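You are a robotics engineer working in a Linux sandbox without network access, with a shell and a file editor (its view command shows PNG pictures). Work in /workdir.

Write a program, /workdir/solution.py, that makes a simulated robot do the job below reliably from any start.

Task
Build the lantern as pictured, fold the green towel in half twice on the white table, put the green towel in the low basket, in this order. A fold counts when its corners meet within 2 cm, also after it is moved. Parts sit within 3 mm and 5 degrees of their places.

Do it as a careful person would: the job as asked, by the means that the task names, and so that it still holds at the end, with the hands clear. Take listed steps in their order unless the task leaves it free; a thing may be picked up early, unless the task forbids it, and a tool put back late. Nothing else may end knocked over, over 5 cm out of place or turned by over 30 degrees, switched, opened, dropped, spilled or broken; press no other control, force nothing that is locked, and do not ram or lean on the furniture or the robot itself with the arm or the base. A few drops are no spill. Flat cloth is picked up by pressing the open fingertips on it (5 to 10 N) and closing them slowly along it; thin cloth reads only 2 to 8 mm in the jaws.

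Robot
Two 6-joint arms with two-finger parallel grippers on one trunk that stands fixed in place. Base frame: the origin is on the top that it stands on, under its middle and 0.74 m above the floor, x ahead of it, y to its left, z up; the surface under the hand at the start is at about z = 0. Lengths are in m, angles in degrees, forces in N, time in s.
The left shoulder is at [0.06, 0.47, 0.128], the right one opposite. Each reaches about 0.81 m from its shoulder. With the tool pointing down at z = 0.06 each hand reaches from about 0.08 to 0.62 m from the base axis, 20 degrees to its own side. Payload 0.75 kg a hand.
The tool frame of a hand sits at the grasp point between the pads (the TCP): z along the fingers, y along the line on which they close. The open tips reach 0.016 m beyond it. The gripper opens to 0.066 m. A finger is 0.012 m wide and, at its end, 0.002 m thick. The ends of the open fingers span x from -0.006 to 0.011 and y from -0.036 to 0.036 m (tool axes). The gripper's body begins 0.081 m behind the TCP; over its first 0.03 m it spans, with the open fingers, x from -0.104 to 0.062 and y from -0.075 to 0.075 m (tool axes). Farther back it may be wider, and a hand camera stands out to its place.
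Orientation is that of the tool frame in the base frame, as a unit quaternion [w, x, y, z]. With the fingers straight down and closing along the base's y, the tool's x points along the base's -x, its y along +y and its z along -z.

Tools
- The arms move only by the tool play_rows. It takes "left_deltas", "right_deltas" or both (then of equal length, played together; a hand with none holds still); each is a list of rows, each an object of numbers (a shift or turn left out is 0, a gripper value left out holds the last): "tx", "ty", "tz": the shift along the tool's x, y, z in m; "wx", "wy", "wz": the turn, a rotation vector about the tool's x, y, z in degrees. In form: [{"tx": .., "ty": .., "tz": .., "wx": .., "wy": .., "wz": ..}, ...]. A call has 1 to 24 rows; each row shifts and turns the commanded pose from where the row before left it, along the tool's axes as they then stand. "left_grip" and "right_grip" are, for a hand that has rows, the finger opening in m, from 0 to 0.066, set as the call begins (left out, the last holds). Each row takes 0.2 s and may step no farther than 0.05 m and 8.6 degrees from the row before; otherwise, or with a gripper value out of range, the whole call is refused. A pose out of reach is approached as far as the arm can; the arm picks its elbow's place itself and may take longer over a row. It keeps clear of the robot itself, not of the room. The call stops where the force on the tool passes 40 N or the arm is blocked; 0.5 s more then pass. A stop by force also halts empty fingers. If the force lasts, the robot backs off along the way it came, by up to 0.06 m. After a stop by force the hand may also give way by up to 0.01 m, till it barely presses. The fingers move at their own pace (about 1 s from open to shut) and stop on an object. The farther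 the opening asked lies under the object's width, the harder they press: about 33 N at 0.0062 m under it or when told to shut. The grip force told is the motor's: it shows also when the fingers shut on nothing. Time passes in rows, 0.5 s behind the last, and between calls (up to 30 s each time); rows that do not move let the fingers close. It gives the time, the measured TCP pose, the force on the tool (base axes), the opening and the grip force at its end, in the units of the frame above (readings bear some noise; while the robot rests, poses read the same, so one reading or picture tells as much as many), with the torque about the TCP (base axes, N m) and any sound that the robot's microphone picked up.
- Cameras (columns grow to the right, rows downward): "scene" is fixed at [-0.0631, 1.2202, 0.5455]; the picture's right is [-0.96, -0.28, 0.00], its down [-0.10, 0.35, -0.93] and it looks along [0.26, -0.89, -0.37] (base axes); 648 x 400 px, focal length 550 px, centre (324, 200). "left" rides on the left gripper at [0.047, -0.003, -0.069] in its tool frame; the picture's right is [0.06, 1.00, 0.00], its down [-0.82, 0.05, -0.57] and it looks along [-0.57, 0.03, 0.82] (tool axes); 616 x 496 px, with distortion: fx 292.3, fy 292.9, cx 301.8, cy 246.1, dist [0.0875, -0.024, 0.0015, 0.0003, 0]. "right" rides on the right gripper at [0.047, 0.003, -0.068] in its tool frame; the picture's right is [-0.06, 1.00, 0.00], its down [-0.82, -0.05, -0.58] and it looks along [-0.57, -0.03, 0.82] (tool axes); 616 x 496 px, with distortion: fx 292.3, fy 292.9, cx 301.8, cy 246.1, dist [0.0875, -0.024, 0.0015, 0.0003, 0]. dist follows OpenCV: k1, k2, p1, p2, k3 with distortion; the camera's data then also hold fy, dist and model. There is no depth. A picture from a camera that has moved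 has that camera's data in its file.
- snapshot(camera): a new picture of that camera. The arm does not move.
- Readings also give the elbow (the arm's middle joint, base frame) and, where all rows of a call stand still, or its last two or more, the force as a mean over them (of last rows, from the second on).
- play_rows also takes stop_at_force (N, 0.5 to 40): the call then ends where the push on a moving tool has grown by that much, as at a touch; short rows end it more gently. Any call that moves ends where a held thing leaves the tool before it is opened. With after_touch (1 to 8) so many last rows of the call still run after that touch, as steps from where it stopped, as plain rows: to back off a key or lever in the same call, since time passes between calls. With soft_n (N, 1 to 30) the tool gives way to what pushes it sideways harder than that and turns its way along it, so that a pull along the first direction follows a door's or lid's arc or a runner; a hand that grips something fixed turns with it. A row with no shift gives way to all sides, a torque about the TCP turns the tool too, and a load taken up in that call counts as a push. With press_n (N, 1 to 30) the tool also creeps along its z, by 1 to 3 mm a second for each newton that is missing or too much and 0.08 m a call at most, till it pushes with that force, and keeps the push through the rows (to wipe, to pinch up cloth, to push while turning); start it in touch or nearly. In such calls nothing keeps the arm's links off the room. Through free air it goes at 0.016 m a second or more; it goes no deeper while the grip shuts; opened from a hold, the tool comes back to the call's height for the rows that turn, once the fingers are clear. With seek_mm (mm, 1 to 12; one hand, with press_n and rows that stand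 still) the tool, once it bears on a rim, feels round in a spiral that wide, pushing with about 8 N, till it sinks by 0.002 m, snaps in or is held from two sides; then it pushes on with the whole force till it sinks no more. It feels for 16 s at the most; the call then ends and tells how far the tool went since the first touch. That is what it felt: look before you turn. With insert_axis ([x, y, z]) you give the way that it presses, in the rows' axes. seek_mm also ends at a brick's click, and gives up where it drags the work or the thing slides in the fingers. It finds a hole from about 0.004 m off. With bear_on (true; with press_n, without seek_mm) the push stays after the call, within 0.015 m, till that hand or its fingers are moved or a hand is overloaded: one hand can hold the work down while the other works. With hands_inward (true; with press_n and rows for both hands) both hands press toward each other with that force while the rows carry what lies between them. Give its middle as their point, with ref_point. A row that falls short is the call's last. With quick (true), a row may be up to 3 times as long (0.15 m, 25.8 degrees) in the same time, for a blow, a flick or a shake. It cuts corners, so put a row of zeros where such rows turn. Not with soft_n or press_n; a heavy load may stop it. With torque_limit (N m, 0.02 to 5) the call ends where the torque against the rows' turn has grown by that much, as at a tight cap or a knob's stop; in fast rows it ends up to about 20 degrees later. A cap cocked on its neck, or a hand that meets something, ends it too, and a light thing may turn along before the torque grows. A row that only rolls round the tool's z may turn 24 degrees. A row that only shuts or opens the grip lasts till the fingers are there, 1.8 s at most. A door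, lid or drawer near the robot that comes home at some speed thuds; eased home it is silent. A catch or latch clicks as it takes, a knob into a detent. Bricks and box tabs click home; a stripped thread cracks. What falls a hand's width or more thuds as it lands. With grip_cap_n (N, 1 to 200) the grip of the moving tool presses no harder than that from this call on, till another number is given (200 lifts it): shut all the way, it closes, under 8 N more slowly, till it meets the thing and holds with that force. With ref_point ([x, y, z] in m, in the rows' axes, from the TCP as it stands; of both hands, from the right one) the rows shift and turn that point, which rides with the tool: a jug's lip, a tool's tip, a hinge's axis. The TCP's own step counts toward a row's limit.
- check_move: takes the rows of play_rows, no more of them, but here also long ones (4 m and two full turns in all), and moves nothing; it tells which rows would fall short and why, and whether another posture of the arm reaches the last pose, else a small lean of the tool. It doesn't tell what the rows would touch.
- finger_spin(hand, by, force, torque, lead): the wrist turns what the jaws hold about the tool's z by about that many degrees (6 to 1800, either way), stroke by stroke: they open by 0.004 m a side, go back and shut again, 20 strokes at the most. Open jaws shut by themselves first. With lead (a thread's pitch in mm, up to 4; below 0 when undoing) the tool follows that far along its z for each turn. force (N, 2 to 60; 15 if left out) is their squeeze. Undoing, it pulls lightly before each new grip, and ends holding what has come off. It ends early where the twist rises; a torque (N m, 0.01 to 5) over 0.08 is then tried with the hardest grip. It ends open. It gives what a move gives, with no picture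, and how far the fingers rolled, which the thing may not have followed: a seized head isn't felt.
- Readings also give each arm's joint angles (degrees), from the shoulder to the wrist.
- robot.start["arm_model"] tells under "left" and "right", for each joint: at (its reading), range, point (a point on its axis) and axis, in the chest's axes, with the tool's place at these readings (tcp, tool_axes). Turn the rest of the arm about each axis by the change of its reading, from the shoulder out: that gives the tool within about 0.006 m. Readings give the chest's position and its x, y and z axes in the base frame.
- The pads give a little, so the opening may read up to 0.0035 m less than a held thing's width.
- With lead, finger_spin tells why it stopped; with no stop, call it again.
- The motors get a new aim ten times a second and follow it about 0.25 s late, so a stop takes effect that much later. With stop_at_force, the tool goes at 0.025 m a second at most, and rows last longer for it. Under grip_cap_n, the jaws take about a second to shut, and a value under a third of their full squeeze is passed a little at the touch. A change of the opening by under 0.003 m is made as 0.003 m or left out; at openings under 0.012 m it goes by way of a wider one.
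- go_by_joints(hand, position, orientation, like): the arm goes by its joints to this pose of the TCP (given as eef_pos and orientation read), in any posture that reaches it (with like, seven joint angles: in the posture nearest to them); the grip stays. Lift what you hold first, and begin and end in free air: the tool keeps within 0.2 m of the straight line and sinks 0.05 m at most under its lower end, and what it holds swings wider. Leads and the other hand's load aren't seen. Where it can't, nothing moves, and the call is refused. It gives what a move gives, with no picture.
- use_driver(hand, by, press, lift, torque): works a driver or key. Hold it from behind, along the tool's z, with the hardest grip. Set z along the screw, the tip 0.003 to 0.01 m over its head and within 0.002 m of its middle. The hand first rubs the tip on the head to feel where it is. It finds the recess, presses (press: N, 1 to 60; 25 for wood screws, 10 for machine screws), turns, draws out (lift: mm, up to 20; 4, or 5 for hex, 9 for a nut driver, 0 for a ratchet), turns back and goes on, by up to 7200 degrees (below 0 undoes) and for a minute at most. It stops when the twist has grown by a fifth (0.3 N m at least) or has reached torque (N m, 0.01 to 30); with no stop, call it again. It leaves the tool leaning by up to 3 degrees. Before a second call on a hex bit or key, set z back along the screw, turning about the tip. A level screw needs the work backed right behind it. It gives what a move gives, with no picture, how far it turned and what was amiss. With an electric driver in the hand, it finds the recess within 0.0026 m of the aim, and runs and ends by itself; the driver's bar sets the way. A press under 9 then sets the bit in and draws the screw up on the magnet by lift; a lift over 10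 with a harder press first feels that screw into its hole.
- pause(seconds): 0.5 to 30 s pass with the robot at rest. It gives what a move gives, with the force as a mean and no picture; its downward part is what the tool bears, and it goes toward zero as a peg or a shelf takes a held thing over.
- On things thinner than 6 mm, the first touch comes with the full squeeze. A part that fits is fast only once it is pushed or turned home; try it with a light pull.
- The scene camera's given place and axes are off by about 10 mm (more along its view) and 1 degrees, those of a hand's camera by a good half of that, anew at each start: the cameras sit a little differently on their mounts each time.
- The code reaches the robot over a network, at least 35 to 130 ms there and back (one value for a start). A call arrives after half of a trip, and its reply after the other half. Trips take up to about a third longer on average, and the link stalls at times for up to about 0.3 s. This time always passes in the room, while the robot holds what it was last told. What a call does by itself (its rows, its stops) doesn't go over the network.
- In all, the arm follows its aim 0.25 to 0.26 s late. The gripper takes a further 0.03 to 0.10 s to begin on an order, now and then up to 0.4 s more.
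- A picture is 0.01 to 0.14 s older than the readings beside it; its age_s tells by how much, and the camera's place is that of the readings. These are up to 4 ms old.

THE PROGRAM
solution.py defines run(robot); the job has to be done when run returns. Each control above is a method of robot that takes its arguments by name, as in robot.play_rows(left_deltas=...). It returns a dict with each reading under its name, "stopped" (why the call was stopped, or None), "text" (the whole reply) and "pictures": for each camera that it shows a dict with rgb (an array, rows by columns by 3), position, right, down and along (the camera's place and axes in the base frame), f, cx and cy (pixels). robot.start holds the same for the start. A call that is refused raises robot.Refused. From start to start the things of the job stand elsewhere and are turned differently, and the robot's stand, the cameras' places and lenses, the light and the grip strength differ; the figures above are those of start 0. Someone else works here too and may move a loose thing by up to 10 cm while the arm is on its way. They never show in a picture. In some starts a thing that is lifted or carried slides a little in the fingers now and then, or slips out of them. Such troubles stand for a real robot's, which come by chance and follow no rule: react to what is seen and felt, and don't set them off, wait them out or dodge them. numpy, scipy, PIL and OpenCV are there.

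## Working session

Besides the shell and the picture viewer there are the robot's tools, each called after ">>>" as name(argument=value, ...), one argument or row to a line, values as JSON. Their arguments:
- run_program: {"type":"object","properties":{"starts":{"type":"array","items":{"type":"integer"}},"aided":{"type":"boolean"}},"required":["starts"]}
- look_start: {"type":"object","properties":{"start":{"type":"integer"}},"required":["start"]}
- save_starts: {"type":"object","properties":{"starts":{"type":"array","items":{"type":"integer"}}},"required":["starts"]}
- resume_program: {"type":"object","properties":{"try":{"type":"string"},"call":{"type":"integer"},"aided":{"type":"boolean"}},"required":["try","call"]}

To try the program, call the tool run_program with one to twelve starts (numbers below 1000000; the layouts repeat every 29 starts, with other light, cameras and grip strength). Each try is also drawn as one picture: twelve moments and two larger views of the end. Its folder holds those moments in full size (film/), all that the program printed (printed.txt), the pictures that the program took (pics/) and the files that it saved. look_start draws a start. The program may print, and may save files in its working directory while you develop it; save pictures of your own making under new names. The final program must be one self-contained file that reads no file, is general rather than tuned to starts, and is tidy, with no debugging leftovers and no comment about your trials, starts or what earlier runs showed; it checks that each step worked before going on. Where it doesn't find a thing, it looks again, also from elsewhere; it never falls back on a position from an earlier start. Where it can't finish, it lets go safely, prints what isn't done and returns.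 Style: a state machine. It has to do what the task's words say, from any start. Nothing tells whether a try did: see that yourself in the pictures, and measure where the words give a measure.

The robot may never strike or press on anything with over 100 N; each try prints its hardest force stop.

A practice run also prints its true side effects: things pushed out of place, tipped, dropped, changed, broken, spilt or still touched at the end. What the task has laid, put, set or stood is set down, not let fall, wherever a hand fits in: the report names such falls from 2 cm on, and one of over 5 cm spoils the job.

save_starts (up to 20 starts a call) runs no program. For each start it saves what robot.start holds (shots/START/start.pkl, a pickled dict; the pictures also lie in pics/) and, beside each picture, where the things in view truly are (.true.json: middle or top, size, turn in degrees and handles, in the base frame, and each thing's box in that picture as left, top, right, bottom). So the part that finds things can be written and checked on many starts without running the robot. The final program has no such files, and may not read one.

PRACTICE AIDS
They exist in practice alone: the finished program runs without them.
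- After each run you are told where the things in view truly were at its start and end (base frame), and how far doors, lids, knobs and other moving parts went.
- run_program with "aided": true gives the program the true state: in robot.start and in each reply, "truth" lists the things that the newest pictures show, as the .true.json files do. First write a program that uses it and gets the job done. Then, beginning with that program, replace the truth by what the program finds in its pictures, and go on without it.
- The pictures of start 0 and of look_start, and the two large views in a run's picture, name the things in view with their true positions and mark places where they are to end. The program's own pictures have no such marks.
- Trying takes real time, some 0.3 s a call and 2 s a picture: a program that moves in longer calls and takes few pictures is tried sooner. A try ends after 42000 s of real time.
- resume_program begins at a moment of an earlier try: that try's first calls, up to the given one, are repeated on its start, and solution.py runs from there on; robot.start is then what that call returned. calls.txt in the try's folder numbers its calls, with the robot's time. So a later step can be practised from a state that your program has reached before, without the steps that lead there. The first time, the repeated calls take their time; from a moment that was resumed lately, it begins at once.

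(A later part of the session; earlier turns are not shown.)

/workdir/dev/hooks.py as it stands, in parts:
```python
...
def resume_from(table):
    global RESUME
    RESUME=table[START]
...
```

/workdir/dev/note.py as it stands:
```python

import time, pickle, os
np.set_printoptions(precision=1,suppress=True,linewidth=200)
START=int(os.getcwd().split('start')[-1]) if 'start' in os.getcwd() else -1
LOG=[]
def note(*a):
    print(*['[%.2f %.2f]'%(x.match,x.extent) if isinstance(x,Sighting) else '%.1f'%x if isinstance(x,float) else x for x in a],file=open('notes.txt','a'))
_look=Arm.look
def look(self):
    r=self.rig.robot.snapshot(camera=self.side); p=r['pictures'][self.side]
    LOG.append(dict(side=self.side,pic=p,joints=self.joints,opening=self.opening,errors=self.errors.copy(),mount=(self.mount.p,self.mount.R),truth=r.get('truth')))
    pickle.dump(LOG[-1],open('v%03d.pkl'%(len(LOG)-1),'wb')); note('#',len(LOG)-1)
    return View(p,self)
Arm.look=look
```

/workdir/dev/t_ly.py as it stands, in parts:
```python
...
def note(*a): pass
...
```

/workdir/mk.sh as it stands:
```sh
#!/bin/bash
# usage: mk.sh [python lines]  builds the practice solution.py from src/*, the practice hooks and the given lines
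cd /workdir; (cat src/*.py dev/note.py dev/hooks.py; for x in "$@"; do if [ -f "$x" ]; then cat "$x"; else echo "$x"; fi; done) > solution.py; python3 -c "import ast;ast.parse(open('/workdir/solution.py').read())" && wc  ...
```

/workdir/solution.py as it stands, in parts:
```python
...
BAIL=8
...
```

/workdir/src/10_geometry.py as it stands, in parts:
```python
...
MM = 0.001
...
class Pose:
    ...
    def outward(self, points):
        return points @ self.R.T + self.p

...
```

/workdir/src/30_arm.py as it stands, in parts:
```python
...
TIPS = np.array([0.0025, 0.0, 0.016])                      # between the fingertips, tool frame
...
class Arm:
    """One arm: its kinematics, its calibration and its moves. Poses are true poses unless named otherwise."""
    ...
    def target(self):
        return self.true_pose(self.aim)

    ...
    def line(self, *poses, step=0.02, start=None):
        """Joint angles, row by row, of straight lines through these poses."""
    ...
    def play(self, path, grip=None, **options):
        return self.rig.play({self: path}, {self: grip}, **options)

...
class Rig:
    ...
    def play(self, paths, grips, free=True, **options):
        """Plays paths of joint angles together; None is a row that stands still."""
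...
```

>>> run_program(
  starts=[230,231,232,233,234,235,236,237,238,239,242,251],
  aided=true,
)

```text
start 230: the program ran to its end; ended at 786 s after 454 calls; force stops 2, the hardest at 43 N; side effects: none; picture: runs/115_start230/film.png
truly, at the start (base frame, m): lantern foot middle [0.14, 0.176, 0.015], turned -114.0 degrees; lantern cup middle [0.246, 0.407, 0.007], turned -132.0 degrees; lantern tealight middle [0.393, 0.273, 0.009], turned -175.0 degrees; lantern glass middle [0.471, 0.173, 0.035], turned -94.0 degrees; lantern band middle [0.121, 0.298, 0.008], turned -161.0 degrees; lantern crown middle [0.375, 0.352, 0.013], turned -119.0 degrees; green towel middle [0.306, -0.111, 0.004], its own corners [[0.189, -0.354, 0.003], [0.321, -0.22, 0.008], [0.408, 0.138, 0.003], [0.334, -0.051, 0.008]], 81% lying open; white table top [0.35, -0.1, 0.0], turned -90.0 degrees; low basket top [0.377, -0.461, 0.004], turned -90.0 degrees; leaflet middle [0.639, -0.081, 0.133], turned -93.0 degrees; low basket middle [0.377, -0.461, 0.034], turned -90.0 degrees; laundry powder box middle [0.7, 0.25, 0.118], turned -90.0 degrees
truly, at the end (base frame, m): lantern foot middle [0.435, 0.459, 0.015], turned -90.0 degrees; lantern glass middle [0.435, 0.46, 0.059], turned -90.0 degrees; lantern band middle [0.436, 0.461, 0.032], turned -132.0 degrees; lantern crown middle [0.434, 0.46, 0.1], turned -140.0 degrees; green towel middle [0.351, -0.461, 0.017], its own corners [[0.24, -0.397, 0.007], [0.228, -0.412, 0.011], [0.235, -0.408, 0.018], [0.239, -0.404, 0.023]], 27% lying open; white table top [0.35, -0.1, 0.0], turned -90.0 degrees; low basket top [0.377, -0.461, 0.004], turned -90.0 degrees; low basket middle [0.377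, -0.461, 0.034], turned -90.0 degrees; parts bin middle [0.395, -0.66, 0.063], turned -90.0 degrees; lid middle [0.7, -0.45, 0.249], turned -90.0 degrees; parts bin middle [0.65, 0.46, 0.063], turned -90.0 degrees; fabric softener middle [0.7, -0.45, 0.132], turned -90.0 degrees
truly, parts that move: washing machine start button slides from 0 (shut) to 2 (open) mm: -0 at the start, -0 to -0 on the way, -0 at the end
pick_part: the tealight has been moved
fold_twice: stopped in row 10 (left hand): the force on the tool passed its limit at 43 N (the readings are from after the stop)
fold_twice: stopped in row 10 (left hand): the force on the tool passed its limit at 43 N (the readings are from after the stop)
Done.

start 231: the program ran to its end; ended at 766 s after 466 calls; force stops 0; side effects: lantern glass broken; picture: runs/115_start231/film.png
truly, at the start (base frame, m): lantern foot middle [0.198, 0.095, 0.015], turned -130.0 degrees; lantern cup middle [0.166, 0.304, 0.007], turned 25.0 degrees; lantern tealight middle [0.39, 0.308, 0.009], turned 101.0 degrees; lantern glass middle [0.399, 0.39, 0.035], turned -9.0 degrees; lantern band middle [0.545, 0.275, 0.008], turned -8.0 degrees; lantern crown middle [0.272, 0.411, 0.013], turned 103.0 degrees; green towel middle [0.371, -0.112, 0.004], its own corners [[0.238, -0.346, 0.003], [0.378, -0.221, 0.008], [0.489, 0.13, 0.003], [0.402, -0.053, 0.008]], 81% lying open; white table top [0.35, -0.1, 0.0], turned -90.0 degrees; low basket top [0.39, -0.456, 0.004], turned -88.0 degrees; low basket middle [0.39, -0.456, 0.034], turned -88.0 degrees; leaflet middle [0.65, -0.078, 0.133], turned -91.0 degrees; laundry powder box middle [0.7, 0.25, 0.118], turned -90.0 degrees
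truly, at the end (base frame, m): lantern foot middle [0.466, 0.486, 0.015], turned -143.0 degrees; lantern cup middle [0.466, 0.486, 0.031], turned -10.0 degrees; lantern tealight middle [0.466, 0.486, 0.037], turned -51.0 degrees; lantern band middle [0.545, 0.275, 0.008], turned -8.0 degrees; green towel middle [0.371, -0.112, 0.004], its own corners [[0.238, -0.346, 0.003], [0.378, -0.221, 0.008], [0.489, 0.13, 0.003], [0.402, -0.053, 0.008]], 81% lying open; white table top [0.35, -0.1, 0.0], turned -90.0 degrees; low basket top [0.39, -0.456, 0.004], turned -88.0 degrees; low basket middle [0.39, -0.456, 0.034], turned -88.0 degrees; parts bin middle [0.395, -0.66, 0.063], turned -90.0 degrees
truly, parts that move: washing machine start button slides from 0 (shut) to 2 (open) mm: -0 at the start, -0 to -0 on the way, -0 at the end
place_foot: stopped in row 5 (left hand): the held thing left the tool
place_foot: stopped in row 5 (left hand): the held thing left the tool
place_foot: stopped in row 10 (left hand): the held thing left the tool
place_foot: the foot has been moved
fit_part: stopped in row 4 (left hand): the held thing left the tool
check_part: the cup does not sit in its place
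fit_part: stopped in row 6 (left hand): the held thing left the tool
check_part: the glass does not sit in its place
pick_part: the glass is not in sight
check_part: the glass does not sit in its place
pick_part: the glass is not in sight
check_part: the glass does not sit in its place
pick_part: the glass is not in sight
check_part: the glass does not sit in its place
pick_part: the glass is not in sight
check_part: the glass does not sit in its place
pick_part: the glass is not in sight

start 232: the program ran to its end; ended at 712 s after 411 calls; force stops 0; side effects: none; picture: runs/115_start232/film.png
truly, at the start (base frame, m): lantern foot middle [0.202, 0.163, 0.015], turned 112.0 degrees; lantern cup middle [0.057, 0.283, 0.007], turned -40.0 degrees; lantern tealight middle [0.357, 0.383, 0.009], turned 27.0 degrees; lantern glass middle [0.532, 0.204, 0.035], turned 68.0 degrees; lantern band middle [0.513, 0.323, 0.008], turned -103.0 degrees; lantern crown middle [0.386, 0.216, 0.013], turned -1.0 degrees; green towel middle [0.397, -0.118, 0.004], its own corners [[0.275, -0.356, 0.003], [0.409, -0.228, 0.008], [0.504, 0.129, 0.003], [0.426, -0.058, 0.008]], 81% lying open; white table top [0.35, -0.1, 0.0], turned -90.0 degrees; low basket top [0.383, -0.454, 0.004], turned -89.0 degrees; leaflet middle [0.645, -0.074, 0.133], turned -91.0 degrees; low basket middle [0.383, -0.454, 0.034], turned -89.0 degrees; laundry powder box middle [0.7, 0.25, 0.118], turned -90.0 degrees
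truly, at the end (base frame, m): lantern foot middle [0.435, 0.454, 0.015], turned 126.0 degrees; lantern glass middle [0.436, 0.454, 0.059], turned 40.0 degrees; lantern band middle [0.436, 0.454, 0.032], turned -56.0 degrees; lantern crown middle [0.437, 0.453, 0.1], turned -3.0 degrees; green towel middle [0.36, -0.448, 0.018], its own corners [[0.249, -0.398, 0.007], [0.243, -0.396, 0.012], [0.232, -0.401, 0.016], [0.247, -0.391, 0.024]], 26% lying open; white table top [0.35, -0.1, 0.0], turned -90.0 degrees; low basket top [0.383, -0.454, 0.004], turned -89.0 degrees; low basket middle [0.383, -0.454, 0.034], turned -89.0 degrees; parts bin middle [0.395, -0.66, 0.063], turned -90.0 degrees; lid middle [0.7, -0.45, 0.249], turned -90.0 degrees; parts bin middle [0.65, 0.46, 0.063], turned -90.0 degrees; fabric softener middle [0.7, -0.45, 0.132], turned -90.0 degrees
truly, parts that move: washing machine start button slides from 0 (shut) to 2 (open) mm: -0 at the start, -0 to -0 on the way, -0 at the end
pick_part: a finger has come down on the glass
Done.

start 233: the program ran to its end; ended at 827 s after 479 calls; force stops 8, the hardest at 49 N; side effects: fresh towel is still touched; picture: runs/115_start233/film.png
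truly, at the start (base frame, m): lantern foot middle [0.278, 0.164, 0.015], turned -119.0 degrees; lantern cup middle [0.156, 0.237, 0.007], turned 17.0 degrees; lantern glass middle [0.491, 0.194, 0.035], turned 159.0 degrees; lantern band middle [0.36, 0.308, 0.008], turned 86.0 degrees; lantern crown middle [0.021, 0.215, 0.013], turned 52.0 degrees; green towel middle [0.391, -0.103, 0.004], its own corners [[0.258, -0.337, 0.003], [0.399, -0.212, 0.008], [0.509, 0.139, 0.003], [0.422, -0.044, 0.008]], 81% lying open; white table top [0.35, -0.1, 0.0], turned -90.0 degrees; low basket top [0.365, -0.463, 0.004], turned -88.0 degrees; leaflet middle [0.645, -0.083, 0.133], turned -91.0 degrees; laundry powder box middle [0.7, 0.25, 0.118], turned -90.0 degrees; low basket middle [0.365, -0.463, 0.034], turned -88.0 degrees; parts bin middle [0.65, 0.46, 0.063], turned -90.0 degrees
truly, at the end (base frame, m): lantern foot middle [0.38, 0.454, 0.015], turned -65.0 degrees; lantern glass middle [0.38, 0.455, 0.059], turned 169.0 degrees; lantern band middle [0.38, 0.455, 0.032], turned 112.0 degrees; lantern crown middle [0.381, 0.456, 0.1], turned 150.0 degrees; green towel middle [0.258, 0.073, 0.007], its own corners [[0.191, -0.152, 0.003], [0.194, -0.162, 0.006], [0.183, 0.283, 0.022], [0.178, 0.288, 0.015]], 50% lying open; white table top [0.35, -0.1, 0.0], turned -90.0 degrees; low basket top [0.365, -0.463, 0.004], turned -88.0 degrees; low basket middle [0.365, -0.463, 0.034], turned -88.0 degrees; parts bin middle [0.395, -0.66, 0.063], turned -90.0 degrees
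truly, parts that move: washing machine start button slides from 0 (shut) to 2 (open) mm: -0 at the start, -0 to -0 on the way, -0 at the end
fold_twice: stopped in row 10 (left hand): the force on the tool passed its limit at 49 N (the readings are from after the stop)
fold_twice: stopped in row 10 (left hand): the force on the tool passed its limit at 47 N (the readings are from after the stop)
fold_twice: stopped in row 10 (left hand): the force on the tool passed its limit at 47 N (the readings are from after the stop)
fold_twice: stopped in row 10 (left hand): the force on the tool passed its limit at 47 N (the readings are from after the stop)
fold_twice: stopped in row 10 (left hand): the force on the tool passed its limit at 46 N (the readings are from after the stop)
fold_twice: stopped in row 10 (left hand): the force on the tool passed its limit at 46 N (the readings are from after the stop)
fold_twice: stopped in row 10 (left hand): the force on the tool passed its limit at 47 N (the readings are from after the stop)
fold_twice: stopped in row 10 (left hand): the force on the tool passed its limit at 43 N (the readings are from after the stop)

start 234: the program ran to its end; ended at 860 s after 506 calls; force stops 0; side effects: none; picture: runs/115_start234/film.png
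truly, at the start (base frame, m): lantern foot middle [0.176, 0.269, 0.015], turned -8.0 degrees; lantern cup middle [0.418, 0.377, 0.007], turned -84.0 degrees; lantern tealight middle [0.264, 0.118, 0.009], turned -103.0 degrees; lantern glass middle [0.32, 0.317, 0.035], turned 168.0 degrees; lantern band middle [0.5, 0.286, 0.008], turned 100.0 degrees; lantern crown middle [0.318, 0.463, 0.013], turned -140.0 degrees; green towel middle [0.327, -0.092, 0.004], its own corners [[0.229, -0.343, 0.003], [0.35, -0.199, 0.008], [0.408, 0.164, 0.003], [0.349, -0.029, 0.008]], 81% lying open; white table top [0.35, -0.1, 0.0], turned -90.0 degrees; low basket top [0.388, -0.462, 0.004], turned -91.0 degrees; leaflet middle [0.626, -0.094, 0.133], turned -92.0 degrees; laundry powder box middle [0.7, 0.25, 0.118], turned -90.0 degrees; low basket middle [0.388, -0.462, 0.034], turned -91.0 degrees
truly, at the end (base frame, m): lantern glass middle [0.454, 0.481, 0.059], turned 89.0 degrees; lantern crown middle [0.454, 0.481, 0.1], turned 144.0 degrees; green towel middle [0.381, -0.455, 0.022], its own corners [[0.392, -0.372, 0.031], [0.283, -0.391, 0.007], [0.256, -0.399, 0.007], [0.271, -0.389, 0.016]], 26% lying open; white table top [0.35, -0.1, 0.0], turned -90.0 degrees; low basket top [0.388, -0.462, 0.004], turned -91.0 degrees; low basket middle [0.388, -0.462, 0.034], turned -91.0 degrees; parts bin middle [0.395, -0.66, 0.063], turned -90.0 degrees; lid middle [0.7, -0.45, 0.249], turned -90.0 degrees; parts bin middle [0.65, 0.46, 0.063], turned -90.0 degrees; fabric softener middle [0.7, -0.45, 0.132], turned -90.0 degrees
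truly, parts that move: washing machine start button slides from 0 (shut) to 2 (open) mm: -0 at the start, -0 to -0 on the way, -0 at the end
pick_part: the fingers have missed the band
pick_part: the fingers have missed the band
pick_part: the fingers have missed the band
pick_part: the fingers have missed the band
open_flap: the fingers have missed the towel
Done.

start 235: the program ran to its end; ended at 753 s after 437 calls; force stops 2, the hardest at 45 N; side effects: none; picture: runs/115_start235/film.png
truly, at the start (base frame, m): lantern foot middle [0.16, 0.188, 0.015], turned -140.0 degrees; lantern cup middle [0.196, 0.399, 0.007], turned -122.0 degrees; lantern tealight middle [0.301, 0.423, 0.009], turned 57.0 degrees; lantern glass middle [0.573, 0.171, 0.035], turned -159.0 degrees; lantern band middle [0.435, 0.295, 0.008], turned 22.0 degrees; lantern crown middle [0.373, 0.164, 0.013], turned -96.0 degrees; green towel middle [0.371, -0.112, 0.004], its own corners [[0.238, -0.346, 0.003], [0.378, -0.221, 0.008], [0.489, 0.13, 0.003], [0.402, -0.053, 0.008]], 81% lying open; white table top [0.35, -0.1, 0.0], turned -90.0 degrees; low basket top [0.398, -0.463, 0.004], turned -91.0 degrees; laundry powder box middle [0.7, 0.25, 0.118], turned -90.0 degrees; leaflet middle [0.647, -0.104, 0.133], turned -94.0 degrees; parts bin middle [0.65, 0.46, 0.063], turned -90.0 degrees
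truly, at the end (base frame, m): lantern foot middle [0.407, 0.419, 0.015], turned -77.0 degrees; lantern glass middle [0.406, 0.42, 0.059], turned -127.0 degrees; lantern band middle [0.407, 0.42, 0.032], turned 40.0 degrees; lantern crown middle [0.406, 0.42, 0.1], turned -66.0 degrees; green towel middle [0.382, -0.451, 0.017], its own corners [[0.282, -0.373, 0.007], [0.274, -0.382, 0.01], [0.266, -0.386, 0.017], [0.284, -0.377, 0.024]], 27% lying open; white table top [0.35, -0.1, 0.0], turned -90.0 degrees; low basket top [0.398, -0.463, 0.004], turned -91.0 degrees; low basket middle [0.398, -0.463, 0.034], turned -91.0 degrees; parts bin middle [0.395, -0.66, 0.063], turned -90.0 degrees; lid middle [0.7, -0.45, 0.249], turned -90.0 degrees; parts bin middle [0.65, 0.46, 0.063], turned -90.0 degrees; fabric softener middle [0.7, -0.45, 0.132], turned -90.0 degrees
truly, parts that move: washing machine start button slides from 0 (shut) to 2 (open) mm: -0 at the start, -0 to -0 on the way, -0 at the end
fold_twice: stopped in row 10 (left hand): the force on the tool passed its limit at 40 N (the readings are from after the stop)
fold_twice: stopped in row 10 (left hand): the force on the tool passed its limit at 45 N (the readings are from after the stop)
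Done.

start 236: the program ran to its end; ended at 963 s after 558 calls; force stops 1, the hardest at 40 N; side effects: none; picture: runs/115_start236/film.png
truly, at the start (base frame, m): lantern foot middle [0.289, 0.175, 0.015], turned -179.0 degrees; lantern cup middle [0.455, 0.323, 0.007], turned 58.0 degrees; lantern tealight middle [0.44, 0.204, 0.009], turned 66.0 degrees; lantern glass middle [0.55, 0.311, 0.035], turned 105.0 degrees; lantern band middle [0.069, 0.245, 0.008], turned 104.0 degrees; lantern crown middle [0.239, 0.35, 0.013], turned -5.0 degrees; green towel middle [0.405, -0.105, 0.004], its own corners [[0.269, -0.338, 0.003], [0.411, -0.214, 0.008], [0.526, 0.135, 0.003], [0.437, -0.047, 0.008]], 81% lying open; white table top [0.35, -0.1, 0.0], turned -90.0 degrees; low basket top [0.455, -0.468, 0.004], turned -91.0 degrees; laundry powder box middle [0.7, 0.25, 0.118], turned -90.0 degrees; leaflet middle [0.66, -0.116, 0.133], turned -89.0 degrees; low basket middle [0.455, -0.468, 0.034], turned -91.0 degrees; parts bin middle [0.65, 0.46, 0.063], turned -90.0 degrees
truly, at the end (base frame, m): lantern foot middle [0.341, 0.441, 0.015], turned -128.0 degrees; lantern glass middle [0.341, 0.442, 0.059], turned 98.0 degrees; lantern band middle [0.342, 0.442, 0.032], turned -178.0 degrees; lantern crown middle [0.341, 0.443, 0.1], turned 36.0 degrees; green towel middle [0.445, -0.471, 0.018], its own corners [[0.353, -0.405, 0.007], [0.349, -0.395, 0.012], [0.334, -0.397, 0.014], [0.351, -0.388, 0.024]], 27% lying open; white table top [0.35, -0.1, 0.0], turned -90.0 degrees; low basket top [0.455, -0.468, 0.004], turned -91.0 degrees; low basket middle [0.455, -0.468, 0.034], turned -91.0 degrees; parts bin middle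 [0.395, -0.66, 0.063], turned -90.0 degrees; lid middle [0.7, -0.45, 0.249], turned -90.0 degrees; parts bin middle [0.65, 0.46, 0.063], turned -90.0 degrees; fabric softener middle [0.7, -0.45, 0.132], turned -90.0 degrees
truly, parts that move: washing machine start button slides from 0 (shut) to 2 (open) mm: -0 at the start, -0 to -0 on the way, -0 at the end
pick_part: stopped in row 5 (left hand): the held thing left the tool
pick_part: the tealight has been moved
check_part: the tealight does not sit in its place
pick_part: the fingers have missed the band
fold_twice: stopped in row 10 (left hand): the force on the tool passed its limit at 40 N (the readings are from after the stop)
pick_up_towel: the fingers have not caught all layers
pick_up_towel: the fingers have not caught all layers
pick_up_towel: the fingers have not caught all layers
Done.

start 237: the program ran to its end; ended at 942 s after 565 calls; force stops 8, the hardest at 47 N; side effects: fresh towel is still touched; picture: runs/115_start237/film.png
truly, at the start (base frame, m): lantern foot middle [0.224, 0.239, 0.015], turned 168.0 degrees; lantern cup middle [0.195, 0.448, 0.007], turned 112.0 degrees; lantern tealight middle [0.483, 0.372, 0.009], turned -81.0 degrees; lantern glass middle [0.462, 0.284, 0.035], turned 114.0 degrees; lantern band middle [0.557, 0.319, 0.008], turned -179.0 degrees; lantern crown middle [0.346, 0.543, 0.013], turned 6.0 degrees; green towel middle [0.371, -0.012, 0.004], its own corners [[0.237, -0.246, 0.003], [0.378, -0.121, 0.008], [0.489, 0.23, 0.003], [0.402, 0.047, 0.008]], 81% lying open; white table top [0.35, 0.0, 0.0], turned -90.0 degrees; low basket top [0.383, -0.358, 0.004], turned -89.0 degrees; leaflet middle [0.64, -0.022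, 0.133], turned -95.0 degrees; low basket middle [0.383, -0.358, 0.034], turned -89.0 degrees
truly, at the end (base frame, m): lantern foot middle [0.462, 0.577, 0.015], turned 123.0 degrees; lantern glass middle [0.463, 0.576, 0.059], turned 54.0 degrees; lantern band middle [0.464, 0.577, 0.032], turned -173.0 degrees; lantern crown middle [0.462, 0.576, 0.1], turned -84.0 degrees; green towel middle [0.259, 0.111, 0.007], its own corners [[0.2, -0.116, 0.003], [0.201, -0.125, 0.007], [0.18, 0.32, 0.025], [0.176, 0.325, 0.016]], 51% lying open; white table top [0.35, 0.0, 0.0], turned -90.0 degrees; low basket top [0.383, -0.358, 0.004], turned -89.0 degrees; low basket middle [0.383, -0.358, 0.034], turned -89.0 degrees; parts bin middle [0.395, -0.56, 0.063], turned -90.0 degrees
truly, parts that move: washing machine start button slides from 0 (shut) to 2 (open) mm: -0 at the start, -0 to -0 on the way, -0 at the end
pick_part: stopped in row 4 (left hand): the held thing left the tool
pick_part: the fingers have missed the band
fit_part: stopped in row 6 (left hand): the held thing left the tool
check_part: the crown does not sit in its place
pick_part: the crown has been moved
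pick_part: stopped in row 5 (left hand): the held thing left the tool
fold_twice: stopped in row 10 (left hand): the force on the tool passed its limit at 44 N (the readings are from after the stop)
fold_twice: stopped in row 10 (left hand): the force on the tool passed its limit at 45 N (the readings are from after the stop)
fold_twice: stopped in row 10 (left hand): the force on the tool passed its limit at 45 N (the readings are from after the stop)
fold_twice: stopped in row 10 (left hand): the force on the tool passed its limit at 46 N (the readings are from after the stop)
fold_twice: stopped in row 10 (left hand): the force on the tool passed its limit at 45 N (the readings are from after the stop)
fold_twice: stopped in row 10 (left hand): the force on the tool passed its limit at 42 N (the readings are from after the stop)
fold_twice: stopped in row 10 (left hand): the force on the tool passed its limit at 43 N (the readings are from after the stop)
fold_twice: stopped in row 10 (left hand): the force on the tool passed its limit at 47 N (the readings are from after the stop)

start 238: the program ran to its end; ended at 729 s after 436 calls; force stops 0; side effects: none; picture: runs/115_start238/film.png
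truly, at the start (base frame, m): lantern foot middle [0.349, 0.245, 0.015], turned 161.0 degrees; lantern cup middle [0.264, 0.349, 0.007], turned 180.0 degrees; lantern tealight middle [0.23, 0.44, 0.009], turned -58.0 degrees; lantern glass middle [0.45, 0.496, 0.035], turned 28.0 degrees; lantern band middle [0.503, 0.371, 0.008], turned 5.0 degrees; lantern crown middle [0.37, 0.379, 0.013], turned -78.0 degrees; green towel middle [0.371, -0.062, 0.004], its own corners [[0.237, -0.296, 0.003], [0.378, -0.171, 0.008], [0.489, 0.18, 0.003], [0.402, -0.003, 0.008]], 81% lying open; white table top [0.35, -0.05, 0.0], turned -90.0 degrees; low basket top [0.432, -0.413, 0.004], turned -90.0 degrees; leaflet middle [0.635, -0.053, 0.133], turned -92.0 degrees; low basket middle [0.432, -0.413, 0.034], turned -90.0 degrees
truly, at the end (base frame, m): lantern foot middle [0.33, 0.492, 0.015], turned -157.0 degrees; lantern glass middle [0.331, 0.493, 0.059], turned -9.0 degrees; lantern band middle [0.331, 0.493, 0.032], turned 28.0 degrees; lantern crown middle [0.331, 0.494, 0.1], turned -47.0 degrees; green towel middle [0.409, -0.406, 0.017], its own corners [[0.305, -0.345, 0.007], [0.294, -0.351, 0.008], [0.288, -0.351, 0.016], [0.297, -0.342, 0.024]], 26% lying open; white table top [0.35, -0.05, 0.0], turned -90.0 degrees; low basket top [0.432, -0.413, 0.004], turned -90.0 degrees; low basket middle [0.432, -0.413, 0.034], turned -90.0 degrees; parts bin middle [0.395, -0.61, 0.063], turned -90.0 degrees; parts bin middle [0.65, 0.51, 0.063], turned -90.0 degrees; fabric softener middle [0.7, -0.4, 0.132], turned -90.0 degrees; laundry powder box middle [0.7, 0.3, 0.118], turned -90.0 degrees
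truly, parts that move: washing machine start button slides from 0 (shut) to 2 (open) mm: -0 at the start, -0 to -0 on the way, -0 at the end
pick_part: the glass has been moved
pick_part: the fingers have missed the band
pick_part: the fingers have missed the band
Done.

start 239: the program ran to its end; ended at 1036 s after 604 calls; force stops 6, the hardest at 52 N; side effects: none; picture: runs/115_start239/film.png
truly, at the start (base frame, m): lantern foot middle [0.139, 0.131, 0.015], turned 148.0 degrees; lantern cup middle [0.267, 0.408, 0.007], turned -86.0 degrees; lantern tealight middle [0.35, 0.235, 0.009], turned -60.0 degrees; lantern glass middle [0.539, 0.197, 0.035], turned 154.0 degrees; lantern band middle [0.445, 0.315, 0.008], turned 156.0 degrees; lantern crown middle [0.174, 0.343, 0.013], turned 86.0 degrees; green towel middle [0.371, -0.112, 0.004], its own corners [[0.237, -0.346, 0.003], [0.378, -0.221, 0.008], [0.489, 0.13, 0.003], [0.402, -0.053, 0.008]], 81% lying open; white table top [0.35, -0.1, 0.0], turned -90.0 degrees; low basket top [0.407, -0.45, 0.004], turned -89.0 degrees; leaflet middle [0.653, -0.1, 0.133], turned -87.0 degrees; low basket middle [0.407, -0.45, 0.034], turned -89.0 degrees; laundry powder box middle [0.7, 0.25, 0.118], turned -90.0 degrees
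truly, at the end (base frame, m): lantern foot middle [0.395, 0.428, 0.015], turned -147.0 degrees; lantern glass middle [0.396, 0.429, 0.059], turned 173.0 degrees; lantern band middle [0.396, 0.428, 0.032], turned 171.0 degrees; lantern crown middle [0.397, 0.429, 0.1], turned 125.0 degrees; green towel middle [0.39, -0.428, 0.021], its own corners [[0.439, -0.362, 0.042], [0.325, -0.362, 0.007], [0.281, -0.362, 0.049], [0.291, -0.363, 0.071]], 26% lying open; white table top [0.35, -0.1, 0.0], turned -90.0 degrees; low basket top [0.407, -0.45, 0.004], turned -89.0 degrees; low basket middle [0.407, -0.45, 0.034], turned -89.0 degrees; parts bin middle [0.395, -0.66, 0.063], turned -90.0 degrees; lid middle [0.7, -0.45, 0.249], turned -90.0 degrees; parts bin middle [0.65, 0.46, 0.063], turned -90.0 degrees; fabric softener middle [0.7, -0.45, 0.132], turned -90.0 degrees
truly, parts that move: washing machine start button slides from 0 (shut) to 2 (open) mm: -0 at the start, -0 to -0 on the way, -0 at the end
pick_part: a finger has come down on the glass
fit_part: stopped in row 5 (left hand): the held thing left the tool
check_part: the crown does not sit in its place
pick_part: the crown has been moved
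fit_part: the crown is not held as it should be
fold_twice: stopped in row 10 (left hand): the force on the tool passed its limit at 48 N (the readings are from after the stop)
fold_twice: stopped in row 10 (left hand): the force on the tool passed its limit at 45 N (the readings are from after the stop)
fold_twice: stopped in row 10 (left hand): the force on the tool passed its limit at 46 N (the readings are from after the stop)
fold_twice: stopped in row 10 (left hand): the force on the tool passed its limit at 45 N (the readings are from after the stop)
fold_twice: stopped in row 10 (left hand): the force on the tool passed its limit at 52 N (the readings are from after the stop)
fold_twice: stopped in row 10 (left hand): the force on the tool passed its limit at 43 N (the readings are from after the stop)
Done.

start 242: the program ran to its end; ended at 1058 s after 623 calls; force stops 5, the hardest at 52 N; side effects: none; picture: runs/115_start242/film.png
truly, at the start (base frame, m): lantern foot middle [0.25, 0.448, 0.015], turned -96.0 degrees; lantern cup middle [0.178, 0.316, 0.007], turned -46.0 degrees; lantern tealight middle [0.347, 0.594, 0.009], turned -167.0 degrees; lantern glass middle [0.366, 0.498, 0.035], turned 93.0 degrees; lantern band middle [0.582, 0.505, 0.008], turned 28.0 degrees; lantern crown middle [0.404, 0.37, 0.013], turned 5.0 degrees; green towel middle [0.371, 0.088, 0.004], its own corners [[0.237, -0.146, 0.003], [0.378, -0.021, 0.008], [0.489, 0.33, 0.003], [0.402, 0.147, 0.008]], 81% lying open; white table top [0.35, 0.1, 0.0], turned -90.0 degrees; low basket top [0.366, -0.256, 0.004], turned -89.0 degrees; parts bin middle [0.395, -0.46, 0.063], turned -90.0 degrees; low basket middle [0.366, -0.256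, 0.034], turned -89.0 degrees; parts bin middle [0.65, -0.46, 0.063], turned -90.0 degrees; lid middle [0.7, -0.25, 0.249], turned -90.0 degrees; fabric softener middle [0.7, -0.25, 0.132], turned -90.0 degrees
truly, at the end (base frame, m): lantern foot middle [0.239, 0.634, 0.015], turned -46.0 degrees; lantern glass middle [0.239, 0.635, 0.059], turned 129.0 degrees; lantern band middle [0.239, 0.635, 0.032], turned -144.0 degrees; lantern crown middle [0.239, 0.635, 0.1], turned 61.0 degrees; green towel middle [0.338, -0.252, 0.016], its own corners [[0.219, -0.198, 0.007], [0.213, -0.198, 0.013], [0.22, -0.196, 0.02], [0.237, -0.192, 0.025]], 27% lying open; white table top [0.35, 0.1, 0.0], turned -90.0 degrees; low basket top [0.366, -0.256, 0.004], turned -89.0 degrees; parts bin middle [0.395, -0.46, 0.063], turned -90.0 degrees; low basket middle [0.366, -0.256, 0.034], turned -89.0 degrees; parts bin middle [0.65, -0.46, 0.063], turned -90.0 degrees; lid middle [0.7, -0.25, 0.249], turned -90.0 degrees; laundry powder box middle [0.7, 0.45, 0.118], turned -90.0 degrees
truly, parts that move: washing machine start button slides from 0 (shut) to 2 (open) mm: -0 at the start, -0 to -0 on the way, -0 at the end; washing machine power button slides from 0 (shut) to 2 (open) mm: -0 at the start, -0 to -0 on the way, -0 at the end
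check_part: the tealight does not sit in its place
check_part: the tealight does not sit in its place
check_part: the tealight does not sit in its place
pick_part: stopped in row 4 (left hand): the held thing left the tool
pick_part: stopped in row 5 (left hand): the held thing left the tool
open_flap: the fingers have missed the towel
fold_twice: stopped in row 10 (left hand): the force on the tool passed its limit at 50 N (the readings are from after the stop)
fold_twice: stopped in row 11 (left hand): the force on the tool passed its limit at 50 N (the readings are from after the stop)
fold_twice: stopped in row 10 (left hand): the force on the tool passed its limit at 52 N (the readings are from after the stop)
fold_twice: stopped in row 10 (left hand): the force on the tool passed its limit at 48 N (the readings are from after the stop)
fold_twice: stopped in row 10 (left hand): the force on the tool passed its limit at 51 N (the readings are from after the stop)
Done.

start 251: the program ran to its end; ended at 815 s after 460 calls; force stops 0; side effects: none; picture: runs/115_start251/film.png
truly, at the start (base frame, m): lantern foot middle [0.106, 0.314, 0.015], turned 138.0 degrees; lantern cup middle [0.279, 0.53, 0.007], turned 154.0 degrees; lantern tealight middle [0.551, 0.475, 0.009], turned -55.0 degrees; lantern glass middle [0.467, 0.395, 0.035], turned 24.0 degrees; lantern band middle [0.285, 0.616, 0.008], turned -81.0 degrees; lantern crown middle [0.273, 0.359, 0.013], turned 15.0 degrees; green towel middle [0.384, 0.084, 0.004], its own corners [[0.235, -0.141, 0.003], [0.385, -0.026, 0.008], [0.519, 0.317, 0.003], [0.42, 0.14, 0.008]], 81% lying open; white table top [0.35, 0.1, 0.0], turned -90.0 degrees; low basket top [0.371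, -0.259, 0.004], turned -92.0 degrees; parts bin middle [0.395, -0.46, 0.063], turned -90.0 degrees; low basket middle [0.371, -0.259, 0.034], turned -92.0 degrees; parts bin middle [0.65, -0.46, 0.063], turned -90.0 degrees; lid middle [0.7, -0.25, 0.249], turned -90.0 degrees; fabric softener middle [0.7, -0.25, 0.132], turned -90.0 degrees; leaflet middle [0.632, 0.118, 0.133], turned -90.0 degrees; laundry powder box middle [0.7, 0.45, 0.118], turned -90.0 degrees
truly, at the end (base frame, m): lantern foot middle [0.413, 0.604, 0.015], turned -121.0 degrees; lantern glass middle [0.413, 0.605, 0.059], turned 55.0 degrees; lantern band middle [0.414, 0.605, 0.032], turned -102.0 degrees; lantern crown middle [0.414, 0.605, 0.1], turned 65.0 degrees; green towel middle [0.355, -0.254, 0.016], its own corners [[0.253, -0.186, 0.007], [0.24, -0.19, 0.011], [0.236, -0.194, 0.016], [0.254, -0.184, 0.024]], 27% lying open; white table top [0.35, 0.1, 0.0], turned -90.0 degrees; low basket top [0.371, -0.259, 0.004], turned -92.0 degrees; parts bin middle [0.395, -0.46, 0.063], turned -90.0 degrees; low basket middle [0.371, -0.259, 0.034], turned -92.0 degrees; parts bin middle [0.65, -0.46, 0.063], turned -90.0 degrees; lid middle [0.7, -0.25, 0.249], turned -90.0 degrees; laundry powder box middle [0.7, 0.45, 0.118], turned -90.0 degrees
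fit_part: stopped in row 4 (left hand): the held thing left the tool
check_part: the band does not sit in its place
pick_part: the band has been moved
open_flap: the fingers have missed the towel
Done.
```

```bash
cd /workdir && python3 dev/st.py 115 | grep -v "stopped in row 10" | cut -c1-150
```

```text
start230 ! open(l3.7 18) open(r4.8 10) slid(10)
   fold_once@271 F11 F9 w7.7/5.7 g-11,1 g-4,-7 | 1-0 9,-14 2-3 -8,-15 top 23  seen 6,0 4,-15  seen -7,-14 0,-17 slid(23)
   fold_twice@380 F2 w4.5 g0,2 | 9,-14 6,-11 5,-5 MAX 16 top 40  seen -2,14 -4,5
   pick_up_towel@414 F2 w8.7 | 3,7 -1,15 0,24 MAX 24 top 370
   lay_in_basket@436  | -12,-15 -5,-11 -1,-7 MAX 19 top 42 END end
start231 !!!!!!!!!!!!!!!!! END end
start232 ! open(l6.2 18) open(r3.9 26) slid(12)
   fold_once@274 F10 F9 w8.0/4.4 g-12,1 g1,-2 | 1-0 3,-10 2-3 0,-11 top 21  seen 2,0 2,-10  seen -3,-11 -1,-14
   fold_twice@319 F1 w4.6 g-1,-6 | 3,-10 12,-27 6,-11 MAX 29 top 34  seen -5,23 4,-1 slid(33)
   pick_up_towel@374 F2 w12.0 | 1,-3 7,-7 -1,13 MAX 21 top 377
   lay_in_basket@393  | -6,2 -17,-3 -2,7 MAX 18 top 39 END end
start233  open(l0.0 l0.0 l3.9 18) open(r4.1 27) slid(11)
   fold_once@262 F9 F12 w8.7/4.6 g-11,3 g0,-9 | 1-0 3,-10 2-3 -3,-11 top 21  seen 2,0 2,-10  seen -3,-11 1,-10
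start234 !!!! open(l0.0 l0.0 l0.0 !the fingers have missed the towe! 18) let_(18) open(l0.0 l3.8 18) open(r5.8 10) slid(10)
   fold_once@351 F9 F9 w3.8/4.2 g-14,3 g0,-5 | 1-0 2,-7 2-3 -4,-8 top 24  seen 0,0 0,-7  seen -2,-6 0,-9 slid(24)
   fold_twice@423 F1 w4.5 g1,-1 | 1,-6 0,-23 -4,-4 MAX 23 top 37  seen -3,26 -3,2 slid(37)
   pick_up_towel@474 F2 w8.3 | 30,-42 31,-41 22,-24 MAX 51 top 372
   lay_in_basket@490  | -109,-19 -136,-27 -121,-17 MAX 138 top 54 END end
start235  open(l0.0 l3.6 18) open(r5.8 16) slid(11)
   fold_once@263 F14 F10 w7.6/6.1 g-11,1 g-7,-7 | 1-0 4,-10 2-3 -5,-11 top 23  seen 3,0 3,-11  seen -3,-8 1,-10
   fold_twice@350 F4 w4.7 g3,-4 | 5,-11 9,-18 5,-3 MAX 20 top 45  seen -3,23 6,-4 slid(44)
   pick_up_towel@403 F4 w8.6 | -7,10 -5,22 -14,39 MAX 41 top 369
   lay_in_basket@419  | -8,-9 -16,-13 2,-4 MAX 20 top 47 END end
start236 !!!! open(l4.6 18) open(r4.3 8) slid(8)
   fold_once@315 F10 F13 w5.7/4.1 g-7,1 g-2,-1 | 1-0 -1,-12 2-3 -2,-11 top 20  seen 3,-2 2,-13  seen -1,-11 2,-12
   fold_twice@381 F0 w4.6 g1,-3 | -3,-12 3,-26 0,-9 MAX 26 top 33  seen -2,22 1,3 slid(32)
   pick_up_towel@434 F2 w7.1 !the fingers have not caught all! | -2,-11 -1,-13 -3,-3 MAX 13 top 69 let_(33)
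   pick_up_towel@465 F3 w7.1 !the fingers have not caught all! | 2,-5 4,-2 -2,7 MAX 12 top 63 let_(33)
   pick_up_towel@494 F3 w7.3 !the fingers have not caught all! | 0,-6 0,-4 -3,6 MAX 12 top 62 let_(32)
   pick_up_towel@524 F3 w8.7 | -7,0 -8,16 -11,23 MAX 25 top 367
   lay_in_basket@542  | -4,10 -19,8 -2,17 MAX 20 top 43 END end
start237 !!!!!! open(l4.2 18) open(r5.0 10) slid(10)
   fold_once@341 F11 F11 w6.9/3.9 g-5,0 g-3,-7 | 1-0 1,-9 2-3 -2,-11 top 21  seen 1,1 1,-6  seen -1,-10 2,-12
start238 !!! open(l0.0 l0.0 l3.5 18) open(r4.9 13) slid(10)
   fold_once@295 F11 F7 w7.7/3.8 g-11,1 g1,0 | 1-0 3,-11 2-3 -2,-11 top 21  seen 1,2 2,-11  seen -2,-10 1,-11
   fold_twice@346 F1 w4.6 g-2,-3 | 3,-12 1,-20 -1,-12 MAX 20 top 33  seen -5,15 -5,-2 slid(34)
   pick_up_towel@401 F2 w8.8 | 0,-3 3,1 -2,8 MAX 11 top 379
   lay_in_basket@419  | -11,-6 -17,-6 -8,3 MAX 18 top 41 END end
start239 !!!!! open(l5.4 18) open(r3.4 9) slid(9)
   fold_once@331 F12 F12 w6.1/4.2 g-6,3 g0,-5 | 1-0 3,-10 2-3 -3,-12 top 22  seen 1,0 3,-12  seen -2,-12 1,-11
   fold_twice@519 F2 w4.3 g-3,-0 | 3,-10 21,-32 10,-14 MAX 38 top 34  seen -5,21 6,-2 slid(35)
   pick_up_towel@568 F2 w11.5 | 66,-69 14,-37 10,-11 MAX 95 top 380
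   lay_in_basket@587  | -114,0 -158,0 -148,-1 MAX 158 top 71 END end
start242 !!!!! open(l3.8 18) open(r0.0 r0.0 r0.0 !the fingers have missed the towe! 23) let_(24) open(r2.9 28) slid(8)
   fold_once@379 F4 F9 w3.8/4.2 g-13,-1 g1,0 | 1-0 -2,-12 2-3 -8,-10 top 23  seen 1,0 2,-10  seen -2,-9 3,-11
   fold_twice@440 F2 !stopped in row 11 (left hand): t! | -2,-12 3,436 5,441 MAX 453 top 31 let_(21)
   fold_twice@536 F2 w4.5 g1,-1 | -1,-12 2,-17 -2,1 MAX 18 top 34  seen -2,18 0,15 slid(35)
   pick_up_towel@589 F4 w8.5 | -8,-4 -5,-9 -9,6 MAX 15 top 362
   lay_in_basket@606  | -6,0 1,2 18,6 MAX 24 top 39 END end
start251 !!! open(l4.3 18) open(r0.0 r0.0 r0.0 !the fingers have missed the towe! 17) let_(21) open(r4.6 8) slid(8)
   fold_once@329 F12 F10 w3.8/4.3 g-15,3 g0,-4 | 1-0 2,-11 2-3 -2,-11 top 21  seen 7,-2 6,-10  seen 0,-9 6,-11 slid(21)
   fold_twice@395 F1 w4.3 g-3,-1 | 1,-11 5,-28 -4,-9 MAX 28 top 33  seen -8,19 -2,6
   pick_up_towel@423 F2 w10.8 | -7,-1 -3,-11 -14,2 MAX 17 top 374
   lay_in_basket@441  | -13,-4 -17,-8 1,2 MAX 20 top 42 END end
```

```bash
cd /workdir && for s in 230 233 238; do echo $s; awk '/== fold_twice/{f=1;n++} n>1{exit} f{print} /== look_at/{if(f)exit}' runs/115_start$s/notes.txt | cut -d'|' -f1 | cut -c1-150 | grep -v "^room\|^#"| head -8; done; n=$(grep -m1 -o "STOPPED [0-9]*" runs/115_start233/notes.txt | cut -d' ' -f2); grep -E "^ *($((n-3))|$((n-2))|$((n-1))|$n)\b" runs/115_start233/calls.txt | cut -c1-260
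```

```text
230
== fold_twice call 336 real 647
corner [198.8 298. ] 359.5 263.5 0.95 0.80
pinch left depth 36.0 edge [2.5 1.7 2.3 1.5 3.5] nod 0 touch 1.6
STOPPED 347 stopped in row 10 (left hand): the force on the tool passed its limit at 43 N (the readings are from after the stop); the commanded pose i
TROUBLE stopped in row 10 (left hand): the force on the tool passed its limit at 43 N (the readings are from after the stop)
TRUTH 198,-158,3 206,-172,3 193,279,16 202,289,10 
== let_go call 348 real 672
TRUTH 198,-158,3 206,-172,3 191,281,11 196,292,3 
233
== fold_twice call 303 real 574
corner [188.7 304. ] 361.0 268.0 0.98 0.98
pinch left depth 36.0 edge [ 0.7 -1.   1.5  2.3  2.9] nod 0 touch 0.9
STOPPED 316 stopped in row 10 (left hand): the force on the tool passed its limit at 49 N (the readings are from after the stop); the commanded pose i
TROUBLE stopped in row 10 (left hand): the force on the tool passed its limit at 49 N (the readings are from after the stop)
TRUTH 191,-152,3 194,-162,6 188,290,12 190,300,10 
== let_go call 317 real 620
TRUTH 191,-152,3 194,-162,6 188,292,12 189,302,3 
238
== fold_twice call 346 real 627
corner [195.9 289.1] 360.0 264.0 1.00 0.98
pinch left depth 36.0 edge [-3.1 -3.9 -0.4  1.9  0.7] nod 0 touch 1.0
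hold 48.3
shut 4.6
TRUTH 183,-167,3 186,-178,4 196,253,50 197,263,45 
carried [-1.   0.6 -3.1] 4.6
corner [ 187.9 -181.2] 454.5 364.5 0.96 0.95
313 550.7 s play_rows
314 551.5 s play_rows
315 556.4 s play_rows
316 558.9 s play_rows
```

```bash
cd /workdir && grep -h STOPPED runs/115_start233/notes.txt | head -2; ls runs/115_start233/pics | grep scene | sed -n 1,14p | tr '\n' ' '; for s in 230 232 233 234 235 236 237 238 239 242 251; do echo -n "$s: "; awk '/== fold_twice/{f=1} f&&/^(corner|pinch|STOP|hold)/{print $1=="corner"?$2 $3 " "$4:($1=="pinch"?"touch " $NF:$1)} /== look_at/{if(f)exit}' runs/115_start$s/notes.txt | head -3 | tr '\n' ' '; echo; done
```

```text
STOPPED 316 stopped in row 10 (left hand): the force on the tool passed its limit at 49 N (the readings are from after the stop); the commanded pose is now the measured one
STOPPED 339 stopped in row 10 (left hand): the force on the tool passed its limit at 47 N (the readings are from after the stop); the commanded pose is now the measured one
000_scene.json 000_scene.png 235_scene.json 235_scene.png 267_scene.json 267_scene.png 296_scene.json 296_scene.png 325_scene.json 325_scene.png 332_scene.json 332_scene.png 358_scene.json 358_scene.png 230: [198.8298. ] touch 1.6 STOPPED 
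232: [187.8294.1] 361.5 touch 1.1 hold 
233: [188.7304. ] touch 0.9 STOPPED 
234: [198.8291. ] touch 1.2 hold 
235: [190.8290. ] touch 1.4 STOPPED 
236: [191.8287.1] 361.0 touch 0.5 STOPPED 
237: [185.8342. ] touch 0.1 STOPPED 
238: [195.9289.1] 360.0 touch 1.0 hold 
239: [192.8292.1] 361.0 touch 1.7 STOPPED 
242: [190.8446.1] 361.5 touch 1.7 STOPPED 
251: [200.9460.1] 360.0 touch 1.1 hold 
```

```bash
cd /workdir && python3 - <<'E'
import cv2,numpy as np
ims=[cv2.imread(f'runs/115_start233/pics/{n}_scene.png') for n in (325,)]+[cv2.imread('runs/115_start233/pics/332_scene.png')]
cv2.imwrite('out/m.png',np.hstack([cv2.resize(im[60:400,150:560],None,fx=1.4,fy=1.4,interpolation=cv2.INTER_CUBIC) for im in ims]))
E
grep -n "hand_hull" -A14 src/40_parts.py src/50_lantern.py | sed -n 1,30p
```

```text
src/50_lantern.py:23:def hand_hull(opening):
src/50_lantern.py-24-    """Points on the outside of the hand, tool frame."""
src/50_lantern.py-25-    half = opening / 2 / MM
src/50_lantern.py-26-    fingers = [(x + (x - 2.5) * share * 1.3, side * (half + 3 + 19 * share), 16 - 44 * share)
src/50_lantern.py-27-               for x in (-6, 2.5, 11) for side in (1, -1) for share in (0, 0.25, 0.5, 1, 1.5)]
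src/50_lantern.py-28-    body = [(x, y, -81) for x in (-35, 0, 35) for y in (-75, -40, 0, 40, 75)]
src/50_lantern.py-29-    ends = [(x, y, z) for x, z in ((-104, -81), (-70, -81), (45, -52), (66, -62)) for y in (-25, 0, 25)]
src/50_lantern.py-30-    return np.array(fingers + body + ends) * MM
src/50_lantern.py-31-
src/50_lantern.py-32-
src/50_lantern.py-33-def clearance(points, posts):
src/50_lantern.py-34-    """Least distance of points from upright posts (x, y, radius, height)."""
src/50_lantern.py-35-    aside = np.linalg.norm(points[:, None, :2] - posts[:, :2], axis=2) - posts[:, 2]
src/50_lantern.py-36-    above = points[:, 2:] - posts[:, 3]
src/50_lantern.py-37-    return np.where((aside > 0) & (above > 0), np.hypot(aside, above), np.maximum(aside, above)).min()
--
src/50_lantern.py:140:        hull, bearing = hand_hull(self.opening_for(shape)), self.arm.bearing(part.p)
src/50_lantern.py-141-        ways = []
src/50_lantern.py-142-        for lean in leans:
src/50_lantern.py-143-            for yaw in yaws:
src/50_lantern.py-144-                pose = self.gripping(shape, part, yaw, lean)
src/50_lantern.py-145-                joints = [self.arm.joints_for(p, margin=5) for p in (pose, pose.shifted(UP * headroom))]
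src/50_lantern.py-146-                if all(q is not None and q[2] > 36 for q in joints):
src/50_lantern.py-147-                    points = pose.outward(hull)
src/50_lantern.py-148-                    room = min(clearance(points, posts), 0.02) + min(self.ground.chart.lookup(self.ground.room, points).min(), 0.01)
src/50_lantern.py-149-                    awkward = 0.7 * abs(lean + 10) if shape is BAND else (0.5 if lean < 0 else 0.2) * abs(lean)
src/50_lantern.py-150-                    ways.append((room / MM - awkward - 0.04 * abs(wrapped(yaw - bearing)), yaw, lean))
src/50_lantern.py-151-        return ways
src/50_lantern.py-152-
src/50_lantern.py-153-    def best_way(self, shape, part, leans, headroom=0.06):
```

View /workdir/out/m.png

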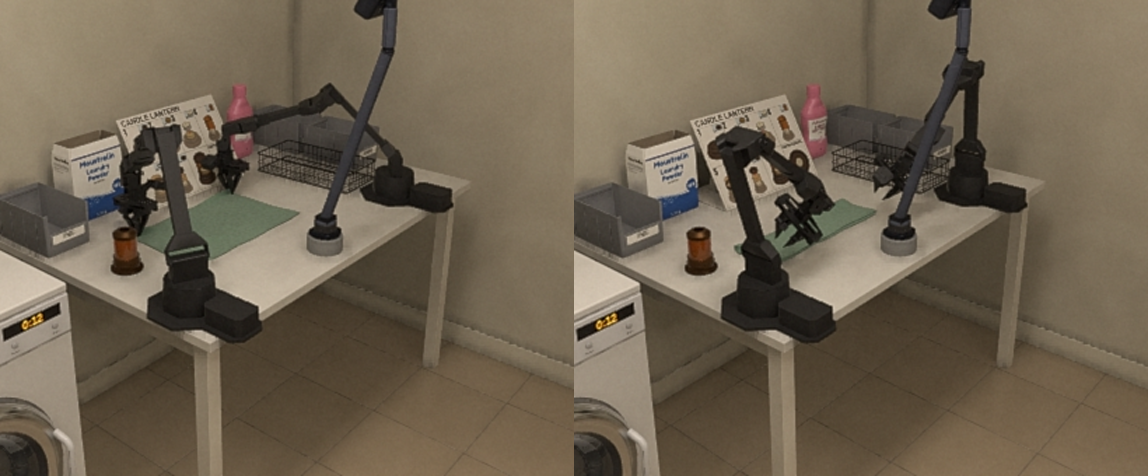

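```bash
cd /workdir && ls runs/115_start233/pics | grep "scene.png" | tr '\n' ' '; python3 - <<'E'
import cv2,numpy as np,glob
fs=sorted(glob.glob('runs/115_start233/pics/*_scene.png'))
ims=[cv2.imread(f) for f in fs[6:8]]
cv2.imwrite('out/m.png',np.hstack([cv2.resize(im[110:330,200:460],None,fx=2.2,fy=2.2,interpolation=cv2.INTER_CUBIC) for im in ims]))
E
```

```text
000_scene.png 235_scene.png 267_scene.png 296_scene.png 325_scene.png 332_scene.png 358_scene.png 361_scene.png 382_scene.png 385_scene.png 406_scene.png 409_scene.png 428_scene.png 431_scene.png 451_scene.png 454_scene.png 474_scene.png 477_scene.png 499_scene.png 502_scene.png 
```

View /workdir/out/m.png

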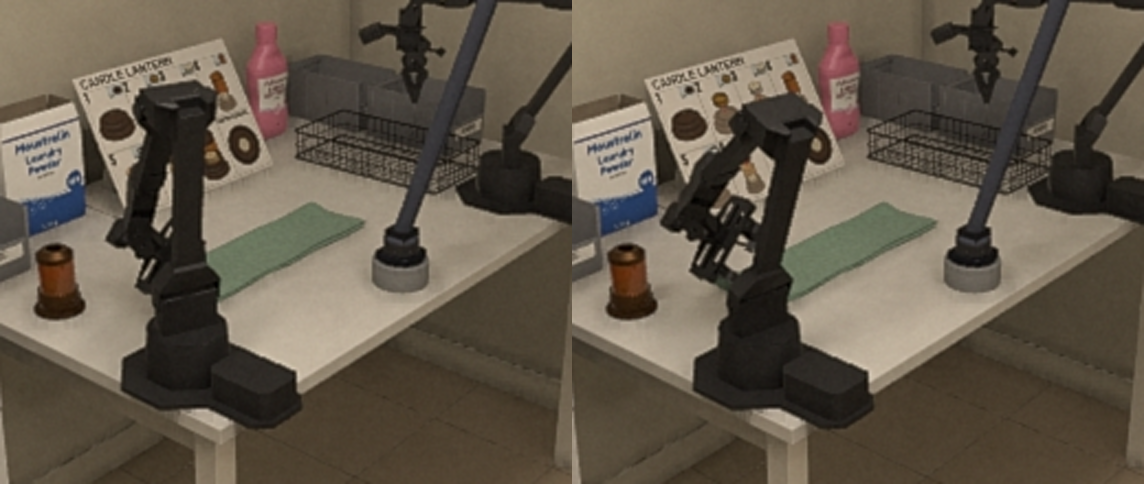

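```bash
cd /workdir && cat > dev/p_s3.py <<'E'
resume_from({233:('115_start233',303)})
_mv=Arm.move
def mv(self,*poses,**k):
    if len(poses)!=5: return _mv(self,*poses,**k)
    path=self.line(*poses,step=k['step'])
    for i in range(0,len(path),2):
        try: self.play(path[i:i+2],free=False)
        finally: note('row',i,self.target.outward(TIPS)/MM,(self.tips-self.target.outward(TIPS))/MM,self.force,self.joints,self.lead*10)
Arm.move=mv
UNTIL='look_at_towel'; BAIL=1
E
./mk.sh dev/p_s3.py
```

```text
2232 solution.py
```

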